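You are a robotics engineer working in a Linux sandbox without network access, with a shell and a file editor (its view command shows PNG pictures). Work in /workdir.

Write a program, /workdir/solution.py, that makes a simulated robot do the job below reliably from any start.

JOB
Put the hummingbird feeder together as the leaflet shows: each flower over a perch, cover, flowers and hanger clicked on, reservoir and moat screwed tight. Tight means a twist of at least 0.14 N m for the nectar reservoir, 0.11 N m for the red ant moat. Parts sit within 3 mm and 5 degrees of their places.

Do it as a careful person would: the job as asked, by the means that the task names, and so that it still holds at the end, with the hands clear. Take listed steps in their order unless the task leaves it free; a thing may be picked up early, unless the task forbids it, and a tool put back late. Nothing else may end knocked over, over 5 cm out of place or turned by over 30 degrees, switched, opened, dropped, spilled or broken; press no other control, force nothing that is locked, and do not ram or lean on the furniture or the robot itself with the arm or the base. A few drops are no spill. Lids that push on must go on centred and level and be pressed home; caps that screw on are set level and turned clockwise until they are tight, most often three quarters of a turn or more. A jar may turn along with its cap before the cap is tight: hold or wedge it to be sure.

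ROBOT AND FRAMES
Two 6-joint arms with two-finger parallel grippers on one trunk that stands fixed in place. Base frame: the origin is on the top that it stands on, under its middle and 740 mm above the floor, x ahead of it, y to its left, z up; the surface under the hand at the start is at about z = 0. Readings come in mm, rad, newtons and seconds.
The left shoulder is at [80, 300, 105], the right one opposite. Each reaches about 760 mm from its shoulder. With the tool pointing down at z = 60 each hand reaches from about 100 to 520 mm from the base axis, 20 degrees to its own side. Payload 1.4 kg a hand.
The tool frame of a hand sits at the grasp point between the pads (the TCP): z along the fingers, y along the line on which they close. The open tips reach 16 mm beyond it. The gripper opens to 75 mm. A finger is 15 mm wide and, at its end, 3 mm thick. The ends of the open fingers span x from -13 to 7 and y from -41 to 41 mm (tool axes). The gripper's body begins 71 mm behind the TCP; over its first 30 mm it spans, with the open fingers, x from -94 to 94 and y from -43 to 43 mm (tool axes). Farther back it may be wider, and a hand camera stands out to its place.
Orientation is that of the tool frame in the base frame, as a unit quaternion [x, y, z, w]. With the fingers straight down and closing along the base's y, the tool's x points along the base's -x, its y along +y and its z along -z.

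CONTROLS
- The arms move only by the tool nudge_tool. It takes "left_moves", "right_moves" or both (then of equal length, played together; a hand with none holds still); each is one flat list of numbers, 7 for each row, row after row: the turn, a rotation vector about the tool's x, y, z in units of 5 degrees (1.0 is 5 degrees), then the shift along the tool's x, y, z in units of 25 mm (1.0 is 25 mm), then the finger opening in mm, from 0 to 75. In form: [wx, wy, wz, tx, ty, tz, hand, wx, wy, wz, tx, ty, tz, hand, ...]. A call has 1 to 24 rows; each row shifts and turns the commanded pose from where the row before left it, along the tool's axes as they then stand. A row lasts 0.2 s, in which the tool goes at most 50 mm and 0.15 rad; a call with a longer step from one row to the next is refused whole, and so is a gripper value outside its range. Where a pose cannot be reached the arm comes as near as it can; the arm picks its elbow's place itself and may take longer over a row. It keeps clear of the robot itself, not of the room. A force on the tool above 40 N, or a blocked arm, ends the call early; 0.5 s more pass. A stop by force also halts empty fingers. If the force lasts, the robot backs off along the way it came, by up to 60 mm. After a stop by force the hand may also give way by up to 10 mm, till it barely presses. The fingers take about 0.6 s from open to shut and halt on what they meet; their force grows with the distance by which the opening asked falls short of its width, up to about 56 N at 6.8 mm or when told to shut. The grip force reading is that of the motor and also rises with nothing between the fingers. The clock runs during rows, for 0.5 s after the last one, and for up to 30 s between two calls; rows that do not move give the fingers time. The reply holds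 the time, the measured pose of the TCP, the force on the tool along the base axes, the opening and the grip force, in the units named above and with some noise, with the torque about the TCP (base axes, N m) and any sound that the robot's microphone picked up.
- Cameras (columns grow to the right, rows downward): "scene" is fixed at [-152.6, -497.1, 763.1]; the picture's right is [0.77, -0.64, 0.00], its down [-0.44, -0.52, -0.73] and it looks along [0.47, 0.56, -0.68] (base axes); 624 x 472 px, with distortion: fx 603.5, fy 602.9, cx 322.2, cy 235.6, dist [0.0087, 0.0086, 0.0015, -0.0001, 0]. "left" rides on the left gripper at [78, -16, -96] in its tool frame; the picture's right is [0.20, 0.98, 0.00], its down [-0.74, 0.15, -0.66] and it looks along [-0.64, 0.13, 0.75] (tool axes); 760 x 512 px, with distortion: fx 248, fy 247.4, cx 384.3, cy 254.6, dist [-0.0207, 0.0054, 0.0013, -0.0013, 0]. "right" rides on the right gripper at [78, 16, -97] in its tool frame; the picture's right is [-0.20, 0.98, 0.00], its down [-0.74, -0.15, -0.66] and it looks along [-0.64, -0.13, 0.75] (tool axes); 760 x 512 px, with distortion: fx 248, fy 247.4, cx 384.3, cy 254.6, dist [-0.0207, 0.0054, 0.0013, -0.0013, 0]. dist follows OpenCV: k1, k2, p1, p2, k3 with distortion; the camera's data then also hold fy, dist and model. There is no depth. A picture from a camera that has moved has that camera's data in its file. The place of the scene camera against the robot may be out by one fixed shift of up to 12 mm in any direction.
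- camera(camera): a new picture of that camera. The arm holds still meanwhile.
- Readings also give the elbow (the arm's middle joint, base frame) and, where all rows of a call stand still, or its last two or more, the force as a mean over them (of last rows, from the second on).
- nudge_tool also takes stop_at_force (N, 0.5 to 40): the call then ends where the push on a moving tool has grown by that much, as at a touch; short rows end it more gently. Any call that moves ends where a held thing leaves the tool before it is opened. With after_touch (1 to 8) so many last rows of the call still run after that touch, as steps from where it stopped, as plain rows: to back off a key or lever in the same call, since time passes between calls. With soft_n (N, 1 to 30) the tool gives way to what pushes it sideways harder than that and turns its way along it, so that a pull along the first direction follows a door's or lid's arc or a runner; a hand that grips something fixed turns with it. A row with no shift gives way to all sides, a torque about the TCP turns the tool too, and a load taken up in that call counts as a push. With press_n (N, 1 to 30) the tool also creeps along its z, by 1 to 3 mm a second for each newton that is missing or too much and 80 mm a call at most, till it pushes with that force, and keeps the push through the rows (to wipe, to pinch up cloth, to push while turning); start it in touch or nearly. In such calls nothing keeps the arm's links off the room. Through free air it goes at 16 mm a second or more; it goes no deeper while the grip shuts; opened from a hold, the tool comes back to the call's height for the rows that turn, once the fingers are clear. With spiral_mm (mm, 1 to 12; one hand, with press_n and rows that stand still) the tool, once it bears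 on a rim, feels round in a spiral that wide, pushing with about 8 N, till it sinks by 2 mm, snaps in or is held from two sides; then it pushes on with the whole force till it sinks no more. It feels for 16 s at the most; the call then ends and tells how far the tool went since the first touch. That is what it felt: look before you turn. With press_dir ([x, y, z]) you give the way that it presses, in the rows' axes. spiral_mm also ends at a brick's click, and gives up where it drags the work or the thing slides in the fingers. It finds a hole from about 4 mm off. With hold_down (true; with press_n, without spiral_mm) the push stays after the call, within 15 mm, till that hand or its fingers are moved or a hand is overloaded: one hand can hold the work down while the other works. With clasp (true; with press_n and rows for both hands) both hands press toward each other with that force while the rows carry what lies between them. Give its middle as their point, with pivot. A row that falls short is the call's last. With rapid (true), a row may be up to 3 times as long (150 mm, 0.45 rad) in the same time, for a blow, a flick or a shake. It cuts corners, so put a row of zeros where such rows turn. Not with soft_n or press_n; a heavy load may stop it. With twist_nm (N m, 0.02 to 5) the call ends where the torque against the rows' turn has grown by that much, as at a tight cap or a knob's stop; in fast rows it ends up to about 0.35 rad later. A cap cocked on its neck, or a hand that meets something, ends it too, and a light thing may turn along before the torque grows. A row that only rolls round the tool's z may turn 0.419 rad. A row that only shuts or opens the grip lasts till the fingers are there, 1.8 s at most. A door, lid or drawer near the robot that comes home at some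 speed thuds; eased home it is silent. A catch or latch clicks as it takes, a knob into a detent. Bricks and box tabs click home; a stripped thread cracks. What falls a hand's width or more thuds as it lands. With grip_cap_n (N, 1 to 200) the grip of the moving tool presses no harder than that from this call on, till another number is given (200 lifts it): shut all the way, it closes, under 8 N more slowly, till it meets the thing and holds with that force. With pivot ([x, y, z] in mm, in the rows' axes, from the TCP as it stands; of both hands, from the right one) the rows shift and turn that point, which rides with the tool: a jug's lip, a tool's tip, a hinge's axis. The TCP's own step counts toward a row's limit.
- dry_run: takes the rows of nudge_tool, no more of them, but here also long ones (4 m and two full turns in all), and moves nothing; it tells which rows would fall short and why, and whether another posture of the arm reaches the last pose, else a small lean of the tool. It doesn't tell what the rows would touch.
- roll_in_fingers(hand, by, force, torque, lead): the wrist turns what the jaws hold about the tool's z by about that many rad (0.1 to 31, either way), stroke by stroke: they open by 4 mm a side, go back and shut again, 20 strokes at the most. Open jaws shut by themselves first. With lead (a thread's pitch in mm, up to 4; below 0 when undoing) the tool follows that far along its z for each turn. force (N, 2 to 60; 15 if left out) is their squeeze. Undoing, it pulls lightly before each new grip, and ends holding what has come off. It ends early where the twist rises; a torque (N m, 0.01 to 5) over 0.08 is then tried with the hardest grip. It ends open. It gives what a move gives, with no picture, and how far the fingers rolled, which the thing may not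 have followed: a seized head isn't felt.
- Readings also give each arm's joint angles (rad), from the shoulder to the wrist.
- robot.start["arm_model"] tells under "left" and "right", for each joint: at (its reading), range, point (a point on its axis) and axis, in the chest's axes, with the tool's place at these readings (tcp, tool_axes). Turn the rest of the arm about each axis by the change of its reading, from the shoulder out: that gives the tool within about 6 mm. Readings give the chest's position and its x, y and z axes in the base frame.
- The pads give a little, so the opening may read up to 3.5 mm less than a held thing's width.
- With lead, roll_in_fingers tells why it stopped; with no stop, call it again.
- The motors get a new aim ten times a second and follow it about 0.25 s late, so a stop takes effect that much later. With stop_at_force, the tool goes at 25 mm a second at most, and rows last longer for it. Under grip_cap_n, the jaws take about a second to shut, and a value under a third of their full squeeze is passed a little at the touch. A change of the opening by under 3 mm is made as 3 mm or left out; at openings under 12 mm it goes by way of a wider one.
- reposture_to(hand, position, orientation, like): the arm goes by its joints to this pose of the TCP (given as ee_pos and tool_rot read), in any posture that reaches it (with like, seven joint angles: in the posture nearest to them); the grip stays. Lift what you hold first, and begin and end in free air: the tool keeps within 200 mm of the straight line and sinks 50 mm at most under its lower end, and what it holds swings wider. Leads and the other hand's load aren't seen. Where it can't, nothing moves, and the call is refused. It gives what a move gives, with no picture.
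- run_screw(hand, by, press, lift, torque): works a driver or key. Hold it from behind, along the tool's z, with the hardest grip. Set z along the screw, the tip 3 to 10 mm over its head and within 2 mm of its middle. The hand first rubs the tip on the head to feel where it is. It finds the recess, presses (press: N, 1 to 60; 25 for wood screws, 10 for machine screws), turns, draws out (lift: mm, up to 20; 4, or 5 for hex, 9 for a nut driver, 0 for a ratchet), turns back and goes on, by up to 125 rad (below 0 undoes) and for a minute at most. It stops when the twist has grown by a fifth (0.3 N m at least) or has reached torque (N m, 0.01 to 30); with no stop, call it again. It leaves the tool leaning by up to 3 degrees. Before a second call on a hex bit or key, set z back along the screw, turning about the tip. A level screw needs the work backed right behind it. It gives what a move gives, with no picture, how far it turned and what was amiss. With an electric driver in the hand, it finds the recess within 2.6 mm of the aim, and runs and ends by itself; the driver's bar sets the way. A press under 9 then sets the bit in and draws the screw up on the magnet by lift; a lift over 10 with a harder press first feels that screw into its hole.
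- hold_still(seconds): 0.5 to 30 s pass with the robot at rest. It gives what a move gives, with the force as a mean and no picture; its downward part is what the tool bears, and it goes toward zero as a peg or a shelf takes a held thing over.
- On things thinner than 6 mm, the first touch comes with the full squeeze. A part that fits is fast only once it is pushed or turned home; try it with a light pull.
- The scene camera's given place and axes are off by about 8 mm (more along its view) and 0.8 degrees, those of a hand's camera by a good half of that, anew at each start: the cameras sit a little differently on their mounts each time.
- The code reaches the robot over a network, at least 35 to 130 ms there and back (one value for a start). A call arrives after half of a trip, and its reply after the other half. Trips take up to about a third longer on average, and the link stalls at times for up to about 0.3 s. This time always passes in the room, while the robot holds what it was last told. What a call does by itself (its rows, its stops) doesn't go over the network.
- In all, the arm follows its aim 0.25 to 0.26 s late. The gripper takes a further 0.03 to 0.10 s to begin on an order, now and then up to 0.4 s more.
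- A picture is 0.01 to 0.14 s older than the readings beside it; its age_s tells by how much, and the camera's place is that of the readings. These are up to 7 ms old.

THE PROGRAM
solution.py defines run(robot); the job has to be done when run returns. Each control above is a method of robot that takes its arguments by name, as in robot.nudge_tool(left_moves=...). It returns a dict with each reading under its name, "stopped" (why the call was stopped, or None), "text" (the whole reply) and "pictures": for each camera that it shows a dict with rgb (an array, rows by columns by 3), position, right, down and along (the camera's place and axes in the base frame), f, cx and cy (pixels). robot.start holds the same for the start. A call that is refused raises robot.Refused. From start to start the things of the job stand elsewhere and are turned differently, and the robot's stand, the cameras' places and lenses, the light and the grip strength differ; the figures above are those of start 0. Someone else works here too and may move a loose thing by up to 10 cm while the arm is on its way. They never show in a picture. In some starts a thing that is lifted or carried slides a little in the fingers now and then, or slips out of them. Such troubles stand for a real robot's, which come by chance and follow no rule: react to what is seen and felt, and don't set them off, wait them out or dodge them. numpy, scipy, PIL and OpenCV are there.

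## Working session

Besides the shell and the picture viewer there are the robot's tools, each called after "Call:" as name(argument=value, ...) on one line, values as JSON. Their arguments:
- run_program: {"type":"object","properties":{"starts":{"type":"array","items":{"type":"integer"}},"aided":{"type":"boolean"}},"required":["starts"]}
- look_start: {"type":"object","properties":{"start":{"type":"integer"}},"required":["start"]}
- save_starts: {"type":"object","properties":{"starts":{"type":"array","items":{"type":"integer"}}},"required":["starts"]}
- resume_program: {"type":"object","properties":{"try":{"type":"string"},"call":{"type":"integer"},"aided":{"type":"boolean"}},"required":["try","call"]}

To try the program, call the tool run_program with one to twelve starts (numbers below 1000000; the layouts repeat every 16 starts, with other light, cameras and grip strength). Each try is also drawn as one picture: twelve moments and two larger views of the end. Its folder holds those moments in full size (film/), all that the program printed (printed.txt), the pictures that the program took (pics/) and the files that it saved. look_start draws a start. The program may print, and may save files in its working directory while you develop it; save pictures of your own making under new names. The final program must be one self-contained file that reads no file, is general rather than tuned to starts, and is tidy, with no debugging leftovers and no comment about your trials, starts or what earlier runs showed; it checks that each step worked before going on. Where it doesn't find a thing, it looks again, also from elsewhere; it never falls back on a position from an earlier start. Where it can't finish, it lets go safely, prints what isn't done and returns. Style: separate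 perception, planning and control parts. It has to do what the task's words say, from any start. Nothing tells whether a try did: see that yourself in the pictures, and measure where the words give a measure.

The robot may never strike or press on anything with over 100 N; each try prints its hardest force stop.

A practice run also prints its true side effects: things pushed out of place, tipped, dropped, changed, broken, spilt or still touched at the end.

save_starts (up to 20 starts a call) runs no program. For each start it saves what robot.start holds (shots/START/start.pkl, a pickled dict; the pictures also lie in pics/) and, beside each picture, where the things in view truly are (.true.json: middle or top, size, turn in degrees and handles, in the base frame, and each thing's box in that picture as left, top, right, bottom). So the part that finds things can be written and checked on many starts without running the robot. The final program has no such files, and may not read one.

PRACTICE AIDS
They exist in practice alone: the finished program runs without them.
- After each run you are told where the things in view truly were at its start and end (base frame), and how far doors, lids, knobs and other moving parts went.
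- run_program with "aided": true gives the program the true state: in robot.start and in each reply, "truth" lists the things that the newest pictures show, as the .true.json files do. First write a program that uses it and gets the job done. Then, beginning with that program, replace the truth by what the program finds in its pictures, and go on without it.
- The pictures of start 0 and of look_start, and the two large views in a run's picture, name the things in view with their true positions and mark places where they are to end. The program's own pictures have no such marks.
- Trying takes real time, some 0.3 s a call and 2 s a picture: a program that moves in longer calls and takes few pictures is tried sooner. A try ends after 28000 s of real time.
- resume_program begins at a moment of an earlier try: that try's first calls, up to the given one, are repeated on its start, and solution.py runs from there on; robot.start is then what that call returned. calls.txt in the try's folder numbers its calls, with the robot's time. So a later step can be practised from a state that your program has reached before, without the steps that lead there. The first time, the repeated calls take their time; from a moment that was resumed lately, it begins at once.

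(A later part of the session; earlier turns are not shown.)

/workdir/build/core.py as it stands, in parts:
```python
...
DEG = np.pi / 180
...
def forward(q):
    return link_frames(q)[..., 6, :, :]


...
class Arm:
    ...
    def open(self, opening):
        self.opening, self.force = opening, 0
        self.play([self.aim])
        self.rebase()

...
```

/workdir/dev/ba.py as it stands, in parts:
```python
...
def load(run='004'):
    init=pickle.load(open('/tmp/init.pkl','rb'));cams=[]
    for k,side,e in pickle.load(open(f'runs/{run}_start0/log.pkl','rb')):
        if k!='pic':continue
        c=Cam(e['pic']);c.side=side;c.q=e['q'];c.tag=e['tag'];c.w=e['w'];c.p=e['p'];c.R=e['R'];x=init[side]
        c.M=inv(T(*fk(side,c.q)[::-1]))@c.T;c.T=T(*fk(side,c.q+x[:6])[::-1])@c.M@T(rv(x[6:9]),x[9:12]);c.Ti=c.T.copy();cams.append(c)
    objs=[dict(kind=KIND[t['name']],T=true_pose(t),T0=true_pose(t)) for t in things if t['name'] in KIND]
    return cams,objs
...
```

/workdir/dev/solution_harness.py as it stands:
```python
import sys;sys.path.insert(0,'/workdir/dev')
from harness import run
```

```bash
cd /workdir; cat src/80_task.py
```

```text
# ======================================================================================
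# The task: looking, handling parts, and the steps of the leaflet
# ======================================================================================

# Postures for a first look round: the arm's turn inward, the hand's reach and height, its pitch and its turn inward.
SURVEY = ((12, 230, 200, 20, -45), (0, 270, 250, 38, 0), (48, 250, 220, 28, 12), (58, 190, 160, 5, 35),
          (25, 190, 150, 12, -80), (0, 205, 185, 15, 0))
JUST_GRASPED = np.array([0.02, 0.03, 0.04, 1.2, 0.3, 0.8])
JUST_LET_GO = np.array([0.04, 0.04, 0.06, 1.5, 1.5, 2])
SEATED = np.array([0.005, 0.005, 0.02, 0.25, 0.25, 0.3])
SNUG_TWIST, TIGHT_TWIST = 0.22, 0.3  # as read at the wrist, friction included


class Scout:
    """Moves the hands' cameras to where they are needed."""

    def __init__(self, rig):
        self.rig, self.world, self.arms = rig, rig.world, rig.arms

    def park(self, side):
        arm = self.arms[side]
        if norm((arm.model.angles - PARKED) * JOINT_REACH) > 30:
            arm.travel(PARKED)

    def survey(self):
        for side, arm in self.arms.items():
            for pan, reach, height, pitch, yaw in SURVEY:
                inward = -SIDES[side] * DEG
                if arm.travel(backward(spin(pan * inward) @ shift([reach, 0, height])
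                                       @ tool_down(yaw * inward, pitch * DEG))):
                    self.rig.look(side)
        self.rig.look("scene")
        for _ in range(6):
            if self.world.missing():
                self.search(self.world.missing())

    def look_at(self, points, weights, distances, subjects=(), shunned=(), sides=SIDES):
        """Takes a picture of some points with a free hand. Returns its side, or None if no hand can."""
        options = [(value, side, q) for side in sides if not self.arms[side].held
                   for value, q in viewpoints(self.world, side, points, weights, distances, subjects, shunned)]
        for _, side, q in sorted(options, key=lambda option: -option[0]):
            if self.arms[side].travel(q):
                self.rig.look(side)
                return side
        return None

    def look_at_part(self, body, shunned=(), sides=SIDES):
        points = apply(body.world, body.kind.shape.samples(body.kind.shape.radius // 2))
        nearest = 110 + 1.2 * min(body.kind.shape.radius, 100)
        return self.look_at(points, np.ones(len(points)), (nearest, 2.2 * nearest), [body], shunned, sides)

    def make_out(self, body):
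        """Looks at a thing from up to three places until it shows plainly. Tells whether it did."""
        tried = []
        for _ in range(3):
            side = self.look_at_part(body, tried)
            if body not in self.world.bodies or side is None:
                return False
            if body.seen and body.confirmed and body.turn_known:
                return True
            tried.append(self.world.cameras[side].world[:3, 3])
        return False

    def search(self, kinds):
        """Looks for things of these kinds where one was glimpsed, or else where no camera has looked yet."""
        lead = next((body for body in self.world.bodies if body.kind in kinds and not body.confirmed), None)
        if lead is None:
            self.look_at(self.world.floor.places, self.world.floor.interest, (230, 480))
        elif not self.make_out(lead) and lead in self.world.bodies and lead.kind is not LEAFLET:
            self.world.dismiss(lead)

    def find(self, kind):
        """The parts of a kind that lie about. Searches until there is one."""
        for _ in range(6):
            found = [body for body in self.world.of_kind(kind) if body.confirmed and not body.parent]
            if found:
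                return found
            self.search([kind])
        raise Setback(f"no {kind.name} in sight")


class Handler:
    """Takes parts, carries them and puts them down."""

    def __init__(self, rig, scout):
        self.rig, self.world, self.arms, self.scout = rig, rig.world, rig.arms, scout
        self.failed_grasps = []

    def free_hands(self, but, keep_clear):
        """Puts down what a hand holds, unless it is of one kind, and opens fingers that were left shut."""
        for arm in self.arms.values():
            if arm.held and arm.held.kind is not but:
                self.stow(arm.held, keep_clear)
            elif not arm.held and arm.opening == 0:
                self.let_go(arm, min(arm.model.width + 20, 75))

    def let_go(self, arm, opening):
        arm.open(opening)
        arm.withdraw()
        self.rig.look(arm.side)

    def approach(self, body, move, hover, grip):
        """Brings the open fingers round a part, with a look on the way. Returns the tool pose."""
        arm, planned = self.arms[move.side], body.world
        self.scout.park(other_side(move.side))
        arm.opening = grip.opening
        arm.travel_to(hover)
        self.rig.look(move.side)
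        if body not in self.world.bodies:
            raise Setback(f"the {body.kind.name} isn't where it was")
        if not (body.seen and body.turn_known) and (body.root is body or body.absent):
            self.failed_grasps.append((move.side, move.tool))
            if not self.scout.make_out(body) and body in self.world.bodies and not body.parent:
                self.world.dismiss(body)
            raise Setback(f"the {body.kind.name} didn't show plainly")
        motion = nearest_equivalent(body.world, planned, body.kind.period) @ inverse(planned)
        tool = motion @ move.tool
        if not alike(tool, move.tool, 20, 12 * DEG) or not is_clear(self.world, move.side, body, tool, grip.opening):
            raise Setback(f"the {body.kind.name} lies otherwise than was thought")
        if not alike(motion @ hover, arm.tool, 3, 3 * DEG):
            arm.glide(motion @ hover)
        arm.glide(tool)
        arm.settle(tool, 1, grip.depth * UP)
        return tool

    def take(self, body, move):
        arm, grip = self.arms[move.side], GRIPS[body.kind]
        tool = self.approach(body, move, raised(move.tool, move.lift), grip)
        if not arm.close(grip):
            self.failed_grasps.append((move.side, tool))
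            raise Setback(f"the fingers missed the {body.kind.name}")
        pose = inverse(arm.tool) @ body.world
        pose[Y, 3] -= apply(pose, grip.height * UP)[Y]
        body.unsettled = False
        body.anchor(arm.model, arm.tool @ pose, JUST_GRASPED)
        arm.glide(raised(tool, move.lift))
        self.rig.look(move.side)

    def bring(self, body, goals, fixed=()):
        """Gets a part into a hand that can set it on one of its goals. Returns that move."""
        for _ in range(12):
            if body not in self.world.bodies:
                raise Setback(f"the {body.kind.name} isn't where it was")
            router, held = Router(self.world, body, goals, fixed), isinstance(body.parent, ArmModel)
            move = router.place() if held else router.pick(self.failed_grasps)
            if move is None:
                raise Setback(f"no way to move the {body.kind.name}")
            if held and move.goal is not None:
                return move
            if held:
                self.set_down(body, move)
            elif move.blockers:
                self.stow(move.blockers[0], [*goals.keep_clear, (body.middle, body.kind.shape.radius + 70)],
                          (*fixed, body))
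            else:
                self.take(body, move)
        raise Setback(f"the {body.kind.name} doesn't get nearer to its place")

    def set_down(self, body, move):
        arm, pose = self.arms[move.side], move.tool @ body.pose
        self.scout.park(other_side(move.side))
        arm.travel_to(raised(move.tool, move.lift))
        self.rig.look(move.side)
        pose = nearest_equivalent(pose, move.tool @ body.pose, body.kind.period)
        tool = pose @ inverse(body.pose)
        if crowding(self.world, body, pose, 3) or not is_clear(self.world, move.side, body, tool, arm.model.width):
            raise Setback(f"the place for the {body.kind.name} isn't free")
        arm.glide(raised(tool, 4))
        arm.ease(raised(tool, arm.lower(tool)))
        body.anchor(None, pose, ON_TABLE + GLIDE)
        self.let_go(arm, GRIPS[body.kind].opening)

    def stow(self, body, keep_clear, fixed=()):
        """Puts a part out of the way. keep_clear lists circles (centre, radius)."""
        poses = free_poses(self.world, body, keep_clear, 6)
        if len(fixed) > 3 or not len(poses):
            raise Setback(f"no room to put the {body.kind.name} aside")
        self.set_down(body, self.bring(body, Goals(poses, lift=35, keep_clear=keep_clear), fixed))


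@dataclass(frozen=True, eq=False)
class Step:
    """A step of the leaflet: how the parts of a kind go onto their host."""
    kind: Kind
    host: Kind
    seat: tuple           # where its foot ends in the host's frame; four of a kind sit a quarter turn apart
    entry: float          # the height over the seat at which it meets its host
    rest: float           # the height at which it rests until it is pressed or screwed down
    steepness: float      # the most that the tool may lean as it is put on, in degrees
    period: float = 0     # the turn that is as good as none; 0 if any turn will do
    push: float = 0       # the hardest press
    clicks: bool = False
    lead: float = 0       # the pitch of its thread

    @property
    def seats(self):
        return spin(np.arange(self.kind.count) * QUARTER) @ shift(self.seat)

    @property
    def engaged(self):
        """The height under which it can't be standing on the rim."""
        return (self.entry + self.rest) / 2

    def seat_of(self, body):
        """The seat that a part on its host is nearest to, in the host's frame."""
        return self.seats[norm(self.seats[:, :3, 3] - body.pose[:3, 3]).argmin()]


STEPS = (
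    Step(BAFFLE, BASIN, (0, 0, 4.3), entry=15.5, rest=0, steepness=40, push=5),
    Step(COVER, BASIN, (0, 0, 19), entry=7, rest=1.5, steepness=30, period=QUARTER, push=35, clicks=True),
    Step(PERCH, BASIN, (PEG_RADIUS, 0, 4.3), entry=16.5, rest=0, steepness=40, period=2 * np.pi, push=14),
    Step(FLOWER, COVER, (SPIGOT_RADIUS, 0, 11.2), entry=11, rest=2, steepness=30, push=32, clicks=True),
    Step(RESERVOIR, COVER, (0, 0, 13), entry=16, rest=5.5, steepness=100, lead=2.75),
    Step(MOAT, RESERVOIR, (0, 0, 137), entry=11.5, rest=4, steepness=45, lead=1.33),
    Step(HANGER, MOAT, (0, 0, 28), entry=11.5, rest=1.5, steepness=100, push=29, clicks=True))


class Defeat(Exception):
    """A step keeps going wrong."""


class Job:
    """Works through the leaflet."""

    def __init__(self, robot):
        self.rig = Rig(robot)
        self.world, self.arms = self.rig.world, self.rig.arms
        self.scout = Scout(self.rig)
        self.handler = Handler(self.rig, self.scout)
        self.site, self.surveyed, self.reviewed = None, False, False

    def run(self):
        try:
            self.persist(self.look_round)
            self.persist(self.place_basin)
            for step in STEPS:
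                self.persist(self.advance, step)
            self.persist(self.review)
            print("The feeder is put together.")
        except Defeat as reason:
            left = [step.kind.name for step in STEPS if not self.is_done(step)]
            print(f"Giving up: {reason}. Not done: {', '.join(left) or 'the last check'}.")
        self.stand_down()

    def persist(self, action, *arguments, patience=16):
        """Repeats an action until it reports that it is done."""
        reason = "no progress"
        for _ in range(3 * patience):
            try:
                if action(*arguments):
                    return
            except Setback as setback:
                print(f"Trying again: {setback}.")
                reason, patience = setback, patience - 1
                if not patience:
                    break
        raise Defeat(reason)

    @property
    def keep_clear(self):
        centre = self.world.feeder.world if self.world.feeder else self.site
        return [] if centre is None else [(centre[:3, 3], FEEDER_RADIUS + 15)]

    def stand_down(self):
        """Leaves both hands empty, open and away from the work."""
        for _ in range(4):
            try:
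                self.handler.free_hands(None, self.keep_clear)
                for side in SIDES:
                    self.scout.park(side)
                return
            except Setback as setback:
                print(f"Trying again: {setback}.")
        print("The hands couldn't be cleared.")

    def look_round(self):
        if not self.surveyed:
            self.scout.survey()
            self.surveyed = True
        return True

    def place_basin(self):
        """Stands the basin where both arms can work on it."""
        if not self.world.feeder:
            self.handler.free_hands(BASIN, self.keep_clear)
            basin = self.in_hand() or self.scout.find(BASIN)[0]
            if self.site is None:
                self.site = choose_site(self.world, basin)
            self.handler.set_down(basin, self.handler.bring(basin, Goals(self.site[None], keep_clear=self.keep_clear)))
            if basin.seen and norm((basin.world - self.site)[:3, 3]) < 20:
                self.world.feeder = basin
        return bool(self.world.feeder)

    # The steps

    def in_hand(self):
        return next((arm.held for arm in self.arms.values() if arm.held), None)

    def on_feeder(self, kind):
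        return [body for body in self.world.of_kind(kind) if isinstance(body.parent, Body)]

    def host_of(self, step):
        return self.world.feeder if step.host is BASIN else self.on_feeder(step.host)[0]

    def is_done(self, step):
        return sum(body.fast and not body.unsettled for body in self.on_feeder(step.kind)) == step.kind.count

    def advance(self, step):
        """Does the next thing that a step needs. Tells whether the step is done."""
        if self.is_done(step):
            return True
        self.handler.free_hands(step.kind, self.keep_clear)
        body = self.in_hand() or next((body for body in self.on_feeder(step.kind) if body.unsettled or not body.fast),
                                      None)
        if body is None or body is self.in_hand() or body.unsettled and not self.examine(step, body):
            seats, goals = self.goals_for(step)
            body = body or self.choose(step, goals)
            move = self.handler.bring(body, goals)
            self.put_on(step, body, move, seats[move.goal])
        elif step.lead and not body.fast:
            self.screw(step, body)
        elif not body.fast:
            self.press_again(step, body)
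        return False

    def goals_for(self, step):
        """The step's free seats in the host's frame, and the same as goals for the planner."""
        taken = [body.pose[:3, 3] for body in self.on_feeder(step.kind) if not body.unsettled]
        seats = np.array([seat for seat in step.seats if all(norm(seat[:3, 3] - place) > 20 for place in taken)])
        costs = 0.0
        if step.kind is HANGER:
            seats = seats @ spin(BEARINGS)
            costs = press_costs(self.world, HANGER, self.host_of(step).world @ seats)
        return seats, Goals(raised(self.host_of(step).world @ seats, step.rest), costs, step.entry - step.rest + 16,
                            step.steepness * DEG, self.keep_clear)

    def choose(self, step, goals):
        """The loose part of the step's kind that is easiest to bring."""
        def cost(body):
            move = Router(self.world, body, goals).pick(self.handler.failed_grasps)
            return move.cost if move else np.inf
        found = self.scout.find(step.kind)
        return min(found, key=cost) if len(found) > 1 else found[0]

    def put_on(self, step, body, move, seat):
        """Lines the part in the hand up with its seat, lowers it, presses it if it can, and lets it go."""
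        arm, host, other = self.arms[move.side], self.host_of(step), other_side(move.side)
        cameras = [move.side]

        def tool_at(height):
            pose = nearest_equivalent(host.world @ seat, move.tool @ body.pose, step.period)
            return raised(pose, height) @ inverse(body.pose)
        self.scout.park(other)
        arm.travel_to(raised(move.tool, move.lift))
        self.rig.look(move.side)
        for attempt in range(4):
            if other not in cameras and (attempt or step.kind.count == 1 and step.kind is not BAFFLE
                                         or self.world.uncertainty(body, host) > 0.9):
                cameras += filter(None, [self.scout.look_at_part(body, sides=[other])])
            for _ in range(4):
                tool, foot = tool_at(step.entry + 3.5), body.pose[:3, 3]
                if not alike(tool_at(step.rest), move.tool, 20, 12 * DEG) or not is_clear(
                        self.world, move.side, body, tool_at(step.rest), arm.model.width):
                    raise Setback(f"the {body.kind.name} or the feeder has shifted")
                lined_up = alike(tool, arm.tool, 1.5, 1.5 * DEG)
                if not lined_up:
                    arm.glide(tool, 30)
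                arm.settle(tool, 0.35, foot)
                if lined_up:
                    break
                for camera in cameras:
                    self.rig.look(camera)
            tool = tool_at(step.rest)
            height = step.rest + arm.lower(tool)
            if height < step.engaged:
                break
            arm.glide(tool_at(step.entry + 8), 30)
            self.rig.look(move.side)
        else:
            self.handler.stow(body, self.keep_clear)
            raise Setback(f"the {body.kind.name} wouldn't go onto its seat")
        if step.push and tool[Z, Z] < -np.cos(46 * DEG):
            self.press(step, arm, body, tool, GRIPS[body.kind])
            height = 0 if body.fast else min(height, step.rest)
        arm.ease(tool_at(height))
        pose = tool_at(max(height, 0)) @ body.pose
        body.unsettled = True
        body.anchor(host, pose, JUST_LET_GO)
        self.handler.let_go(arm, GRIPS[body.kind].opening)

    def press(self, step, arm, body, tool, grip):
        """Presses harder and harder, until the part clicks or the step's limit is reached."""
        self.rig.heard = ""
        for force in np.arange(5, step.push + 1, 3):
            arm.bear(force, tool, grip.depth * UP)
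            if step.clicks and "snap" in self.rig.heard:
                body.fast = True
                break

    def examine(self, step, body):
        """Measures a part that was let go on the feeder. Tells whether it is on a seat."""
        if not body.seen and not self.scout.make_out(body) and body.absent:
            self.world.forget(body)
            raise Setback(f"the {body.kind.name} is no longer on the feeder")
        seat = nearest_equivalent(step.seat_of(body), body.pose, step.period)
        misfit = inverse(seat) @ body.pose
        sideways, height, turn = norm(misfit[:2, 3]), misfit[Z, 3], heading(misfit)
        if step.lead:
            body.fast &= height < 2
        elif not step.clicks:
            body.fast = height < 2.4 and abs(turn) < 3 * DEG
        if not body.fast and (sideways > 2.5 or height > step.engaged):
            return False
        body.unsettled = False
        body.anchor(body.parent, body.parent.world @ raised(seat, 0 if body.fast else max(height, 0)) @ spin(turn),
                    SEATED if body.fast else 3 * SEATED)
        return True

    def grasp_on_top(self, body, move):
        """Brings the open fingers round a part on the feeder. Returns the tool pose."""
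        if move is None:
            raise Setback(f"no way to get at the {body.kind.name} from above")
        grip = TOP_GRIPS[body.kind]
        hover = way_out(Room(self.world, move.side, other_parked=True), move.tool, grip.opening, 40)
        return self.handler.approach(body, move, hover, grip)

    def press_again(self, step, body):
        """Takes a part that sits on its seat from above, sets it straight and presses it home."""
        move, grip = plan_press(self.world, body), TOP_GRIPS[body.kind]
        tool = self.grasp_on_top(body, move)
        arm = self.arms[move.side]
        if not arm.close(grip):
            raise Setback(f"the fingers missed the {body.kind.name}")
        turn = heading(inverse(body.pose) @ nearest_equivalent(step.seat_of(body), body.pose, step.period))
        tool = turned(tool, turn, body.world[:3, 3])
        arm.ease(tool)
        self.press(step, arm, body, tool, grip)
        arm.ease(raised(tool, -step.rest * body.fast))
        body.unsettled = True
        body.anchor(body.parent, body.world @ spin(turn), JUST_LET_GO)
        self.handler.let_go(arm, grip.opening)

    def screw(self, step, body):
        """Turns a part clockwise, stroke by stroke, until it is tight.

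        The hand presses the feeder onto the table, whose friction then holds it against the twist.
        """
        (centre, radius), = self.keep_clear
        for thing in filter(is_loose, list(self.world.bodies)):
            if norm(apply(thing.world, thing.kind.shape.vertices)[:, :2] - centre[:2]).min() < radius - 8:
                self.handler.stow(thing, self.keep_clear)
        (move, arc), grip = plan_stroke(self.world, body), TOP_GRIPS[body.kind]
        tool = self.grasp_on_top(body, move)
        arm, grasp, point = self.arms[move.side], inverse(body.world) @ tool, grip.depth * UP
        parts, snug = int(np.ceil(arc / (35 * DEG))), False
        for _ in range(int((step.rest / step.lead + 2) * 2 * np.pi / arc) + 1):
            if not arm.close(grip):
                raise Setback(f"the fingers missed the {body.kind.name}")
            axis, swept, along = body.world[:3, 3], 0, 0
            arm.bear(4, tool, point)
            while swept < arc - 1e-6 and not body.fast:
                arm.bear(7 if snug else 4, turned(tool, -swept, axis), point, -arc / parts, 0 if snug else step.lead)
                body.fast = snug and arm.twist > TIGHT_TWIST
                swept, along = swept + arc / parts, along + arc / parts * (snug + (arm.twist > SNUG_TWIST)) / 2
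                snug = arm.twist > SNUG_TWIST
            arm.bear(0, turned(tool, -swept, axis), point)
            self.note_stroke(step, body, swept - along, along)
            if body.fast:
                body.unsettled = True
                body.anchor(body.parent, body.world, JUST_LET_GO)
                self.handler.let_go(arm, grip.opening)
                self.scout.look_at_part(body)
                return
            arm.open(grip.opening)
            self.rig.look(move.side)
            tool = nearest_equivalent(body.world, tool @ inverse(grasp), 0) @ grasp
            arm.swing(tool, swept, body.world[:3, 3])
            arm.settle(tool, 1.5, point)
        raise Setback(f"the {body.kind.name} doesn't get tight")

    def note_stroke(self, step, body, screwed, along):
        """Expects the part to have gone down its thread, and the feeder to have turned along."""
        sunk = min(screwed * step.lead / (2 * np.pi), max(body.pose[Z, 3] - step.seat[Z], 0))
        body.anchor(body.parent, raised(body.world, -sunk), 2 * SEATED)
        feeder = self.world.feeder
        feeder.anchor(None, feeder.world @ spin(-along), ON_TABLE + [0, 0, 0.03 + min(along, 0.2), 3, 3, 0])

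    def review(self):
        """Measures once more how the perches stand, since only friction holds them."""
        step = next(step for step in STEPS if step.kind is PERCH)
        if not self.reviewed:
            self.reviewed = True
            for body in self.on_feeder(PERCH):
                body.unsettled, body.seen = True, False
                body.anchor(body.parent, body.world, SEATED + [0, 0, 0.06, 0, 0, 1])
        return self.advance(step)


def run(robot):
    Job(robot).run()
```

```bash
cd /workdir; cat dev/calib.py; cat dev/lg.sh; cat dev/post.py; cat dev/mock.py
```

```text
import sys;sys.path.insert(0,'/workdir/dev')
from post import *
np.set_printoptions(precision=2)
def basin(a):
    return [lathe([(a['R0'],0),(a['R'],a['H']),(a['Ri'],a['H']),(a['Rf'],a['zf'])],64),lathe([(5,4.6),(5,a['post'])],16)]+fourfold(box((65,a['lug']),(-a['lw'],a['lw']),(0,a['lh'])),box((84-a['pw'],84+a['pw']),(-a['pw'],a['pw']),(4.4,a['ph'])))
def baffle(a): return [lathe([(a['R'],0),(a['R'],a['t']),(a['r'],a['t']),(a['r'],a['H']),(a['h'],a['H']),(a['h'],1)],40)]
def cover(a):
    sp=lathe([(a['sr'],11.2),(a['sr'],a['sh']-1.2),(a['sr']-.7,a['sh']),(1.7,a['sh']),(1.7,a['sh']+.1)],12)
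    return [lathe([(a['R0'],a['z0']),(a['R'],a['t']),(a['r'],a['t']),(a['r'],a['H']),(a['h'],a['H']),(a['h'],1)],64)]+fourfold(placed(shift([a['S']]),sp))
def perch(a):
    wall=circle(24);hole=a['hole']*wall/abs(wall).max(1)[:,None];b,L=a['br'],a['L']
    bar=lathe([(b/2,-L),(.875*b,1.1-L),(b,2.6-L),(b,L-2.6),(.875*b,L-1.1),(b/2,L)],12)
    return [loft([level(a['R']*wall,0),level(a['R']*wall,a['H']),level(hole,a['H']),level(hole,1)]),placed(raised(spin(QUARTER,Y),a['az']),lathe([(a['ar'],6),(a['ar'],a['x'])],12)),placed(shift([a['x'],0,a['bz']])@spin(QUARTER,X),bar)]
def flower(a): return [lathe([(a['r'],0),(a['r'],a['z']),(a['R'],a['z']),(a['R1'],a['H']),(a['h'],a['H']),(a['h'],a['H']+.1)],24)]
def reservoir(a): return [lathe([(a['n'],0),(a['n'],a['z0']-.5),(a['c'],a['z0']),(a['c']+.2,a['z1']),(a['R'],a['z2']),(a['R'],a['z3']),(a['R4'],a['z4']),(a['R5'],a['z5']),(a['R5'],a['z6']),(a['s'],a['z6']+.2),(a['s'],a['H'])],32)]
def moat(a): return [lathe([(a['R0'],0),(a['R'],a['H']),(a['Ri'],a['H']),(a['Ri'],4.4),(a['r'],4.4),(a['r'],a['z']),(a['s'],a['z']),(a['s'],a['top'])],32)]
def hanger(a):
    arc=np.linspace(a['a0']/10,a['a1']/10,18);arc=np.linspace(-.72+a['a0']/14,3.57+a['a1']/14,18)
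    hook=np.vstack([[0,19],[0,a['k']],[.8,a['k']+2.8],np.c_[a['hx']+a['hr']*np.cos(arc),a['hz']+a['hr']*np.sin(arc)]])
    return [lathe([(a['R'],a['z0']),(a['R'],a['t']),(a['r'],a['t']),(a['r'],a['H']),(a['r1'],a['H1'])],24),wire(hook,a['w'])]
M={BASIN:(basin,dict(R0=67,R=67.1,H=26,Ri=64,Rf=63.6,zf=4.6,post=19.6,lug=92.2,lw=8.5,lh=4.4,pw=3.4,ph=20.8)),
BAFFLE:(baffle,dict(R=38.1,t=2.6,r=10.4,H=18,h=5.3)),COVER:(cover,dict(R0=71,z0=0,R=71,t=11.2,r=18.8,H=29,h=14.2,sr=3.7,sh=22,S=48.5)),
PERCH:(perch,dict(R=7.8,H=19,hole=3.7,az=3.8,ar=2.8,x=31.7,bz=3.4,br=2.8,L=21.4)),FLOWER:(flower,dict(r=8.6,z=14.8,R=13.35,R1=13.35,H=22,h=3.7)),
RESERVOIR:(reservoir,dict(n=13.85,z0=17,c=17.3,z1=21.5,R=29,z2=46.2,z3=120.7,R4=24.5,z4=127.7,R5=18.7,z5=132.3,z6=134.8,s=3.7,H=148.3)),
MOAT:(moat,dict(R0=24.4,R=24.4,H=26.1,Ri=21.4,r=9,z=28.2,s=3.85,top=39.5)),
HANGER:(hanger,dict(R=14,z0=0,t=2.8,r=8.4,H=18,r1=6.6,H1=20.5,k=25.5,hx=0,hr=13.9,hz=46,w=2.2,a0=0,a1=0))}
def gather(t):
    f=rundir(t)+'/views.pkl'
    if not os.path.exists(f):
        out=[]
        for n in sorted(int(os.path.basename(x)[:-4]) for x in glob.glob(rundir(t)+'/ws/*')):
            p=pic(t,n)
            if p.camera=='scene': continue
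            b4=before(t,n);w=after(t,n);v=w.view(p);T=truth(t,n) or [];items=[]
            for i,b in enumerate(w.bodies):
                if b.kind in M and b.seen and not b.unsettled and not isinstance(b.root.parent,ArmModel) and w.size_in(v,b)>18: items.append((i,b.kind,bool(b.parent),w.size_in(v,b)))
            out.append((n,[(k,P) if k else None for k,(s,P) in zip(v.kinds,v.solids)],[(s.vertices,P) for s,P in v.solids[-6:]],{s:a.width for s,a in w.arms.items()},v.spheres,items))
        with open(f,'wb') as h: P_=H.P(h);P_.dump(out)
    return [(t,*e) for e in load_job(f,None)]
class V: pass
def fit(kind,data,most=45,where=None):
    f,a0=M[kind];keys=list(a0);a=dict(a0);cases=sorted([(size,e,i) for e in data for i,k,on,size in e[-1] if k is kind and where in(None,on)],key=lambda c:-c[0])[:most*2:2]
    pics={(e[0],e[1]):pic(e[0],e[1]) for _,e,_ in cases};moves=[np.zeros(6) for _ in cases]
    for it,reach in enumerate((3,3,2,2)):
        sh=Shape(f(a));dv=np.array([(np.vstack([v for v,_ in f({**a,k:a[k]+.05})])-sh.vertices)/.05 for k in keys])
        ts=np.linspace(0,1,60)[:,None,None];E=sh.edges;tree=cKDTree((sh.vertices[E[:,0]]*(1-ts)+sh.vertices[E[:,1]]*ts).reshape(-1,3))
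        N=np.zeros((len(keys),)*2);g=np.zeros(len(keys));back=[];rms=[]
        for (size,(t,n,sol,hands,widths,spheres,_),i),mv in zip(cases,moves):
            v=V();v.picture=p=pics[t,n];v.spheres=spheres;kinds=[s[0] if s else None for s in sol]
            solids=[(s[0].shape,s[1]) for s in sol if s]+[(hand_shapes(side,round(max(widths[side],1),1))[piece],hands[2*piece+j][1]) for piece in(0,1) for j,side in enumerate(SIDES)]+[(PLATE,h[1]) for h in hands[4:]]
            P0=solids[i][1];Pz=P0@from_twist(mv);solids[i]=(sh,Pz);o,con=visible_outline(v,solids,i,kinds)
            if len(o)<20: back.append(None);continue
            X_=apply(Pz,o.points);off,st=find_edges(p,p.pixels(X_),o.normals,con,reach);J=edge_jacobian(p,Pz,o);idx=tree.query(o.points)[1];tt,e=ts[idx//len(E),0],E[idx%len(E)]
            D=((dv[:,e[:,0]]*(1-tt)+dv[:,e[:,1]]*tt)*J[None,:,3:]).sum(2).T;outer=con.any(1);wt=ramp(st,1,7)/(1+(off/(reach/3))**2)*min(.35,40/len(o))/.45**2
            L=np.c_[J,outer];cov=np.zeros((7,7));cov[:6,:6]=spread_about(np.eye(4),shift(kind.shape.middle),[.008]*3+[.45]*3);cov[6,6]=.2**2;Li=L.T@(L*wt[:,None])+np.linalg.inv(cov);LD=L.T@(D*wt[:,None]);lg=L.T@(wt*off)-np.linalg.inv(cov)@np.r_[mv,0]
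            N+=D.T@(D*wt[:,None])-LD.T@np.linalg.solve(Li,LD);g+=D.T@(wt*off)-LD.T@np.linalg.solve(Li,lg);back.append((Li,LD,lg));rms.append(np.mean(abs(off)[st>2]))
        N+=np.eye(len(keys))/1.;g-=np.array([a[k]-a0[k] for k in keys])/1.;d=np.linalg.solve(N,g)
        for k,x in zip(keys,d): a[k]+=x
        for mv,b in zip(moves,back):
            if b: mv+=np.linalg.solve(b[0],b[2]-b[1]@d)[:6]
    s=np.sqrt(np.diag(np.linalg.inv(N)));print(kind.name,where,len(cases),'res %.2f'%np.mean(rms),' '.join(f'{k}:{a0[k]}>{a[k]:.2f}'+('?' if x>.25 else '') for k,x in zip(keys,s)))
if __name__=='__main__':
    data=[e for t in sys.argv[1].split(',') for e in gather(t)]
    if len(sys.argv)>2:
        for k in M:
            if sys.argv[2]=='all' or k.name[:3] in sys.argv[2]:
                for where in ((False,) if k is BASIN else (False,True)):
                    if any(kk is k and on==where for e in data for _,kk,on,_ in e[-1]): fit(k,data,30,where)
#!/bin/bash
# lg.sh try from to : log without rows, loose things and travel lines
awk -v a=${2:-0} -v b=${3:-99999} '$1>=a && $1<=b' /workdir/runs/$1*/log.txt | grep -v '^ *[0-9]* *[0-9]* *\. ' | grep -v 'travel() -> True\|approach(\|close() -> True\|let_go\|take(\|look_at_part\|place() ->' | sed -E 's/ (lea|dry|flo|per|res|moa|han|cov|baf|bas)[0-9]*( |$)/ /g; s/ (lea|dry|flo|per|res|moa|han|cov|baf|bas)[0-9]*( |$)/ /g; s/ (lea|dry|flo|per|res|moa|han|cov|baf|bas)[0-9]*( |$)/ /g; s/ [a-z]{3}F( |$)/ /g; s/ [a-z]{3}F( |$)/ /g; s/ [a-z]{3}F( |$)/ /g; s/ basF\[[^]]*\]//; s/ +/ /g; s/ [0-9.]+s( |$)/ /; s/^ ?([0-9]+) [0-9]+/\1/; s/\. / /g; s/\.\]/]/g; s/\[ /[/g' | cut -c1-170
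"""offline: replays a recorded try from a checkpoint with the current code's perception"""
import sys;sys.path[:0]=['/workdir/dev']
import harness as H
from harness import *
import tape
from sheet import sheet
def u8(rgb,g=1): return (255*(np.clip(rgb,0,255)/255)**g).astype(np.uint8)
def rundir(t): return glob.glob(f'/workdir/runs/{t}*')[0] if '_' not in t or not os.path.isdir(f'/workdir/runs/{t}') else f'/workdir/runs/{t}'
@lru_cache(maxsize=2)
def calls(t): return {e[3]:e for e in tape.read(rundir(t)+'/tape.pkl')}
class Stop(BaseException): pass
class Player:
    class Refused(Exception): pass
    def __init__(s,t,n,end): s.c=calls(t);s.n=n;s.end=end;s.start=s.c[min(s.c)][2] if n==min(s.c) else dict(s.c[n][2],pictures={})
    def shut(s,kw): return [(k,kw[k][-1]==0) for k in kw if k.endswith('moves')]
    def __getattr__(s,name):
        def call(**kw):
            if s.n>=s.end or s.n+1 not in s.c: raise Stop
            if name=='camera':
                while s.c[s.n+1][0]!='camera':
                    s.n+=1;s.last=s.c[s.n][2]
                    for side,m in s.job.world.arms.items(): m.move_to(read_joints(side,s.last));m.width=s.last[side+'_grip_width']
                    if s.n>=s.end or s.n+1 not in s.c: raise Stop
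                if s.c[s.n+1][1]!=kw: print('DIVERGED at',s.n);raise Stop
            elif s.c[s.n+1][0]!=name or (s.shut(kw)!=s.shut(s.c[s.n+1][1]) and 0):
                G['proxy'].n=s.n-1;return dict(s.last,heard=None)
            if name!='camera':
                k=s.n+1
                while k in s.c and s.c[k][0]==name and s.shut(kw)!=s.shut(s.c[k][1]): k+=1
                if k not in s.c or s.c[k][0]!=name: G['proxy'].n=s.n-1;return dict(s.last,heard=None)
                s.n=k-1
            s.n+=1;G['proxy'].n=s.n-1;e=s.c[s.n]
            if name!='camera': s.last=e[2]
            return e[2]
        return call
_ins=[]
def play(t,end,hook=None,verbose=False,first=None):
    """runs the job on the tape from the last checkpoint before `first or end` up to call `end`"""
    cks={int(os.path.basename(f).split('_')[0]):f for f in glob.glob(rundir(t)+'/ck/*.pkl')}
    n=max(k for k in cks if k<=(end-1 if first is None else first))
    G['log']=sys.stdout if verbose else open(os.devnull,'w');G['hook']=hook
    if not _ins: instrument();_ins.append(1)
    pl=Player(t,n,end);px=G['proxy']=Proxy(pl,n,record=False);pl.last=calls(t)[max(k for k in calls(t) if k<=n and calls(t)[k][0]!='camera')][2]
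    job=pl.job=load_job(cks[n],px) if n else Job(px);job.rig.reply=pl.last
    core.print=lambda *a:log('PRINT '+' '.join(map(str,a)))
    try: job.run()
    except Stop: pass
    return job
def pic(t,n): e=calls(t)[n];c=e[1]['camera'];return Picture(c,e[2]['pictures'][c])
def truth(t,n): return calls(t)[n][2].get('truth')
def draw(w,pic,scale=1):
    v=w.view(pic);im=u8(cv2.resize(pic.rgb,None,fx=scale,fy=scale,interpolation=cv2.INTER_CUBIC),.75)
    for i,(sh,pose) in enumerate(v.solids[:-4]):
        o=trace(pic,v.solids,i);b=v.bodies[i] if i<len(v.bodies) else None
        col=(255,255,0) if b is None else (0,255,255) if b.seen else (0,0,255) if b.confirmed else (255,0,255)
        for u in pic.pixels(apply(pose,o.points)): cv2.circle(im,tuple((((u+.5)*scale-.5)*16).astype(int).tolist()),9,col,-1,cv2.LINE_AA,4)
    return im
def closeup(w,pic,b,n=480,reach=2,marks=True,pad=.6):
    v=w.view(pic);solids,kinds,i=v.solids,v.kinds,v.bodies.index(b)
    sh,P=solids[i];u=pic.pixels(apply(P,sh.vertices)).clip(0,pic.size);c=(u.min(0)+u.max(0))/2;h=(u.max(0)-u.min(0)).max()*pad+3;k=n/2/h
    im=u8(cv2.warpAffine(pic.rgb,np.array([[k,0,n/2-k*c[0]],[0,k,n/2-k*c[1]]]),(n,n),flags=cv2.INTER_CUBIC))
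    o,con=visible_outline(v,solids,i,kinds)
    if len(o)>2 and marks:
        X_=apply(P,o.points);off,st=find_edges(pic,pic.pixels(X_),o.normals,con,reach);on=edge_equations(pic,P,o,con,reach)[2]
        for u,nn,f,s_,ok,out in zip(pic.pixels(X_),o.normals,off,st,on,con.any(1)):
            a=tuple((((u-c)*k+n/2)*16).astype(int).tolist());e=tuple((((u+nn*f-c)*k+n/2)*16).astype(int).tolist())
            col=((0,255,0) if out else (0,200,255)) if ok else (255,0,0) if s_>2 else (0,0,255)
            cv2.circle(im,a,16,col,-1,cv2.LINE_AA,4);cv2.line(im,a,e,col,1,cv2.LINE_AA,4)
    return np.ascontiguousarray(im[::-1,::-1]) if pic.camera!='scene' else im
def before(t,n): return load_job(f'{rundir(t)}/ws/{n}.pkl',None)
def after(t,n): w=before(t,n);w.observe(pic(t,n));return w
def focus(w,kind,cam): return max(w.of_kind(kind),key=lambda b:(isinstance(b.parent,ArmModel),b.unsettled,b.seen,-norm(b.middle-w.cameras[cam].world[:3,3])))
def shots(t,ns,kind,n=400,raw=False,pad=.6,state=after):
    ims=[]
    for k in ns:
        w=state(t,k);p=pic(t,k);b=focus(w,kind,p.camera)
        for m in ([False,True] if raw else [True]):
            im=closeup(w,p,b,n,marks=m,pad=pad);cv2.putText(im,str(k),(4,16),0,.5,(255,255,0));ims.append(im)
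    return ims
import sys;sys.path.insert(0,'/workdir/dev')
from data import *
import core,collections,traceback,io,contextlib
def layout(s):
    T={}
    for c in('scene','left','right'):
        for t in json.load(open(f'/workdir/shots/{s}/pics/000_{c}.true.json'))['things']: T[(t['name'],tuple(t['centre']))]=t
    try:
        for t in json.load(open(f'/workdir/dev/extra{s}.json')): T[(t['name'],tuple(t['centre']))]=t
    except FileNotFoundError: pass
    return [true_pose(t) for t in T.values()]
class Robot:
    class Refused(Exception): pass
    def __init__(s,k):
        s.start=start(k);s.q={x:read_joints(x,s.start) for x in SIDES};s.w=dict.fromkeys(SIDES,75.);s.calls=0;s.pics=0;s.time=0;s.heard=None;s.twist=0;s.job=None;s.worst=(99,);s.log=[];s.screwed=collections.Counter()
    def nudge_tool(s,left_moves=None,right_moves=None,**kw):
        side='left' if left_moves else 'right';rows=np.reshape(left_moves or right_moves,(-1,7));assert len(rows)<=24 and np.isfinite(rows).all()
        P=forward(s.q[side]);Q=[]
        for r in rows:
            tw=r[:6]*ROW_UNITS;assert norm(tw[:3])<=.15 and norm(tw[3:])<=50 and 0<=r[6]<=75;P=P@from_twist(tw);Q.append(backward(P));assert np.isfinite(Q[-1]).all()
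        s.q[side]=Q[-1];w=s.job.world;arm=w.arms[side];tool=arm.base.world@forward(Q[-1]+arm.errors(Q[-1]))
        near=min(((norm(apply(b.world,g.height*UP)-apply(tool,g.depth*UP)),i,b,g) for i,b in enumerate(w.bodies) for G in(GRIPS,TOP_GRIPS) if (g:=G.get(b.kind))))
        if rows[-1,6]==0:
            if s.w[side]!=getattr(s,'held'+side,None): s.w[side]=near[3].width if near[0]<6 else 0;setattr(s,'held'+side,s.w[side])
        else: s.w[side]=rows[-1,6];setattr(s,'held'+side,None)
        if len(Q)>6:
            room=Room(w,side,without=[near[2]] if near[0]<30 and not s.job.arms[side].held else []);Q=np.array(Q);c=room.clearance(Q+arm.errors(Q[-1]),s.w[side]);m=c.least[2:-4].min()
            if m<s.worst[0] and m<min(c.least[0],c.least[-1])-1: s.worst=(round(m,1),s.calls,side)
        s.calls+=1;s.time+=len(rows)*.2+.6;d=dict(stopped=None,heard=s.heard);s.heard=None
        for x,q in s.q.items():
            g=-SIDES[x];d[x+'_joint angles']=[g*q[0],q[1],0,q[2],q[3],g*q[4]+np.pi/2,g*q[5]];d[x+'_ee_pos']=(nominal_base(x)@forward(q))[:3,3];d[x+'_grip_width']=s.w[x];d[x+'_wrist_torque']=[0,0,s.twist]
        return d
def simulate(k,verbose=False):
    T=layout(k);r=Robot(k);stats=collections.Counter();times=collections.Counter()
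    def observe(w,pic):
        if not w.bodies:
            for kind,P in T:
                b=Body(w.belief,kind);w.bodies.append(b);b.anchor(None,P,ON_TABLE);b.confirmed=b.turn_known=True
                w.floor.extend(apply(P,kind.shape.vertices),0 if kind is LEAFLET else 35)
        for b in w.bodies: b.seen=True
    World.observe=observe;World.uncertainty=lambda *a:.3
    def look(rig,cam): r.pics+=1;observe(rig.world,None)
    Rig.look=look
    def bear(a,force,attitude,point,turn=0.,lead=0.):
        BEAR(a,0,attitude,point,turn,lead)
        if force>=20: a.rig.heard+='snap'
        if turn:
            key='res' if a.tool[2,3]<170 else 'moat';r.screwed[key]-=turn;a.rig.reply[a.side+'_wrist_torque']=[0,0,.4 if r.screwed[key]>{'res':2,'moat':3}[key]*2*np.pi else .05]
    Arm.bear=bear;Arm.despite_friction=lambda a,path:np.array([a.model.motors_for(q) for q in path])
    def lower(a,tool): LOWER(a,tool);a.ease(tool);return 0
    Arm.lower=lower
    ev=[]
    def wrapm(cls,name,f):
        def g(self,*a,**kw):
            if f: ev.append(f(self,*a));verbose and print(r.calls,ev[-1],file=sys.stderr)
            t=time.time()
            try: return ORIG[cls,name](self,*a,**kw)
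            finally: times[name]+=time.time()-t
        ORIG.setdefault((cls,name),getattr(cls,name));setattr(cls,name,g)
    tilt=lambda m:f'{m.side[0].upper()}{np.arccos(-m.tool[2,2])/DEG:.0f}'
    wrapm(Handler,'take',lambda h,b,m:f'{b.kind.name[:3]}:{tilt(m)}');wrapm(Handler,'set_down',lambda h,b,m:f'v{tilt(m)}');wrapm(Handler,'stow',lambda h,b,*a:'STOW')
    wrapm(Job,'put_on',lambda j,st,b,m,seat:f'>{tilt(m)}');wrapm(Job,'grasp_on_top',lambda j,b,m:f'top{tilt(m) if m else None}')
    wrapm(Router,'pick',None);wrapm(Router,'place',None);wrapm(Arm,'travel',None)
    t0=time.time();job=r.job=Job(r);out=io.StringIO()
    with contextlib.redirect_stdout(out):
        try: job.run()
        except Exception: print(traceback.format_exc()[-900:])
    msgs=collections.Counter(out.getvalue().strip().split('\n'))
    print(f'L{k} {time.time()-t0:.0f}s calls {r.calls} pics {r.pics} sim {r.time:.0f}s worst {r.worst} site {None if job.site is None else job.site[:2,3]}',{a:round(b) for a,b in times.items() if a in('pick','place','travel')});print('  ',' '.join(ev)[:700])
    for m,n in msgs.items():
        if 'put together' not in m: print('   !',n,m)
    return job
BEAR,LOWER,ORIG=Arm.bear,Arm.lower,{}
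if __name__=='__main__':
    for k in map(int,sys.argv[1].split(',')): simulate(k,len(sys.argv)>2)
```

```bash
cd /workdir; cat solution.py; ls runs | tail -12; cat runs/047*/printed.txt | head -70; sed -n 1,30p dev/build.py
```

```text
import sys;sys.path[:0]=['/workdir/build','/workdir/dev']
from core import *
import pickle
def run(r):
    out=[];rng=np.random.default_rng(0);side='left';aim=read_joints(side,r.start)
    def go(q,tag,n=1,tail=2,**kw):
        nonlocal aim
        P=forward(np.linspace(aim,q,n+1));tw=np.array([to_twist(a) for a in inverse(P[:-1])@P[1:]])
        rows=np.c_[np.r_[tw,np.zeros((tail,6))]/ROW_UNITS,np.full(n+tail,75)]
        d=r.nudge_tool(left_moves=rows.ravel().tolist(),**kw);aim=q;out.append((tag,q,read_joints(side,d),d['stopped'],d['clock']))
    home=shift([220,-250,110])@tool_down(-40*DEG,15*DEG)
    go(backward(home),'go',12)
    for tag,kw in(('plain',{}),('soft',dict(soft_n=30))):
        for i in range(50): go(backward(shift(rng.normal(0,.8,3))@home),tag+' small',**kw)
        for k in range(5):
            go(backward(raised(home,25)@shift(rng.normal(0,5,3))),tag+' up',4,**kw);go(backward(raised(home,18)),tag+' at',2,**kw)
            for h in(14.5,11,7.5,4,.5): go(backward(raised(home,h)),tag+' down',3,**kw)
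        for k in range(8):
            go(backward(raised(home,30)@from_twist(np.r_[rng.normal(0,.08,3),rng.normal(0,12,3)])),tag+' far',5,**kw);go(backward(home),tag+' back',5,**kw)
    pickle.dump(out,open('jit.pkl','wb'))
040_start3
040_start6
040_start8
041_start11
042_start0
042_start2
043_start0
043_start2
044_start0
045_start0
046_start0
047_start0
import glob,sys
parts=[open(f).read().rstrip('\n') for f in sorted(glob.glob('/workdir/src/[0-9]*.py'))]
src='\n\n\n'.join(parts)+'\n'
open('/workdir/build/core.py','w').write(src)
if len(sys.argv)>1 and sys.argv[1]=='final': open('/workdir/solution.py','w').write(src)
print(src.count('\n'),'lines')
```

```bash
cd /workdir; export OMP_NUM_THREADS=1; cp solution.py dev/exp_jitter.py; cp dev/solution_harness.py solution.py; cat > /tmp/j.py <<'E'
import sys;sys.path[:0]=['/workdir/build']
from core import *
import pickle,glob
np.set_printoptions(suppress=True,precision=2,linewidth=200)
o=pickle.load(open(glob.glob('/workdir/runs/047*/jit.pkl')[0],'rb'))
for tag,q,m,st,c in o:
    if tag.startswith('soft') and tag.split()[1] in('up','at','down','back'):
        print(tag.ljust(10),(q-m)/DEG,(forward(m)-forward(q))[:3,3])
E
python3 /tmp/j.py
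```

```text
soft up    [-0.22  0.32  0.41 -0.3   0.28 -0.55] [1.96 1.6  3.58]
soft at    [-0.09  0.03  0.61 -1.28  0.36  0.05] [-0.8   3.22  2.64]
soft down  [-0.06  0.04  0.57 -1.16  0.35  0.05] [-0.69  2.8   2.53]
soft down  [-0.08  0.12  0.6  -1.28  0.35  0.05] [-0.84  3.14  3.09]
soft down  [-0.06  0.16  0.62 -1.37  0.35  0.05] [-1.12  3.26  3.39]
soft down  [-0.08  0.16  0.6  -1.33  0.36  0.1 ] [-0.94  3.23  3.31]
soft down  [-0.06  0.18  0.6  -1.44  0.35  0.11] [-1.33  3.46  3.37]
soft up    [-0.24  0.09  0.27 -0.25  0.19 -0.47] [1.7  1.58 1.71]
soft at    [-0.08  0.16  0.61 -1.29  0.35  0.05] [-0.92  3.22  3.36]
soft down  [-0.09  0.13  0.74 -1.39  0.36  0.05] [-0.74  3.16  3.75]
soft down  [-0.08  0.18  0.62 -1.37  0.35  0.05] [-1.05  3.37  3.48]
soft down  [-0.06  0.15  0.84 -1.54  0.34  0.05] [-1.01  3.08  4.28]
soft down  [-0.07  0.2   0.69 -1.46  0.35  0.05] [-1.12  3.33  3.84]
soft down  [ 0.01  0.23  0.62 -1.47  0.37  0.1 ] [-1.59  3.27  3.73]
soft up    [-0.07  0.04  0.43 -0.36  0.41  0.24] [1.18 0.78 2.12]
soft at    [-0.11  0.4   0.73 -1.37  0.37  0.04] [-0.72  3.39  5.18]
soft down  [-0.05  0.38  0.72 -1.49  0.34  0.05] [-1.35  3.45  5.02]
soft down  [-0.06  0.39  0.74 -1.47  0.34  0.05] [-1.2   3.3   5.15]
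soft down  [-0.06  0.42  0.61 -1.47  0.34  0.05] [-1.49  3.66  4.68]
soft down  [-0.06  0.43  0.7  -1.45  0.35  0.05] [-1.14  3.29  5.13]
soft down  [-0.06  0.36  0.88 -1.51  0.34  0.05] [-0.74  2.81  5.63]
soft up    [-0.1   0.02  0.44 -0.41  0.51  0.32] [1.35 1.21 2.08]
soft at    [-0.17  0.4   0.83 -1.49  0.34 -0.46] [-0.36  3.88  5.61]
soft down  [-0.16  0.3   1.03 -1.67  0.34 -0.46] [-0.28  3.74  5.95]
soft down  [-0.17  0.38  0.9  -1.58  0.34 -0.35] [-0.37  3.82  5.78]
soft down  [-0.07  0.32  0.92 -1.57  0.35 -0.35] [-0.62  3.27  5.59]
soft down  [-0.09  0.35  0.71 -1.52  0.36 -0.35] [-0.96  3.82  4.74]
soft down  [-0.09  0.36  0.86 -1.65  0.36 -0.36] [-0.8   3.7   5.46]
soft up    [-0.08  0.44  0.68 -0.61  0.49  0.39] [1.11 1.12 5.43]
soft at    [-0.18 -0.01  0.93 -1.56  0.35 -0.47] [-0.07  3.75  3.85]
soft down  [-0.17  0.11  0.95 -1.68  0.34 -0.35] [-0.48  3.95  4.55]
soft down  [-0.16  0.1   0.93 -1.55  0.34 -0.35] [-0.17  3.5   4.43]
soft down  [-0.08  0.15  0.93 -1.68  0.36 -0.35] [-0.8   3.58  4.68]
soft down  [-0.17  0.16  1.   -1.73  0.34 -0.35] [-0.34  3.82  5.03]
soft down  [-0.14  0.2   0.97 -1.77  0.33 -0.35] [-0.67  3.85  5.09]
soft back  [-0.18  0.34  0.66 -1.47 -0.46  0.11] [-2.5   2.24  4.5 ]
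soft back  [-0.09  0.36  0.58 -1.35  0.47  0.45] [-0.93  3.38  4.26]
soft back  [-0.34  0.58  0.74 -1.57 -0.74 -0.75] [-2.05  2.92  6.14]
soft back  [-0.28  0.36  0.84 -0.79 -0.55 -0.47] [0.47 0.09 5.68]
soft back  [-0.07  0.26  0.77 -1.57  0.58  0.11] [-0.68  3.78  4.57]
soft back  [-0.19  0.37  0.98 -1.75  0.24  0.11] [-0.84  3.5   6.04]
soft back  [-0.19  0.45  1.08 -1.85  0.35  0.22] [-0.62  3.66  6.98]
soft back  [-0.19 -0.04  1.26 -2.04  0.58 -0.35] [0.17 4.39 5.07]
```

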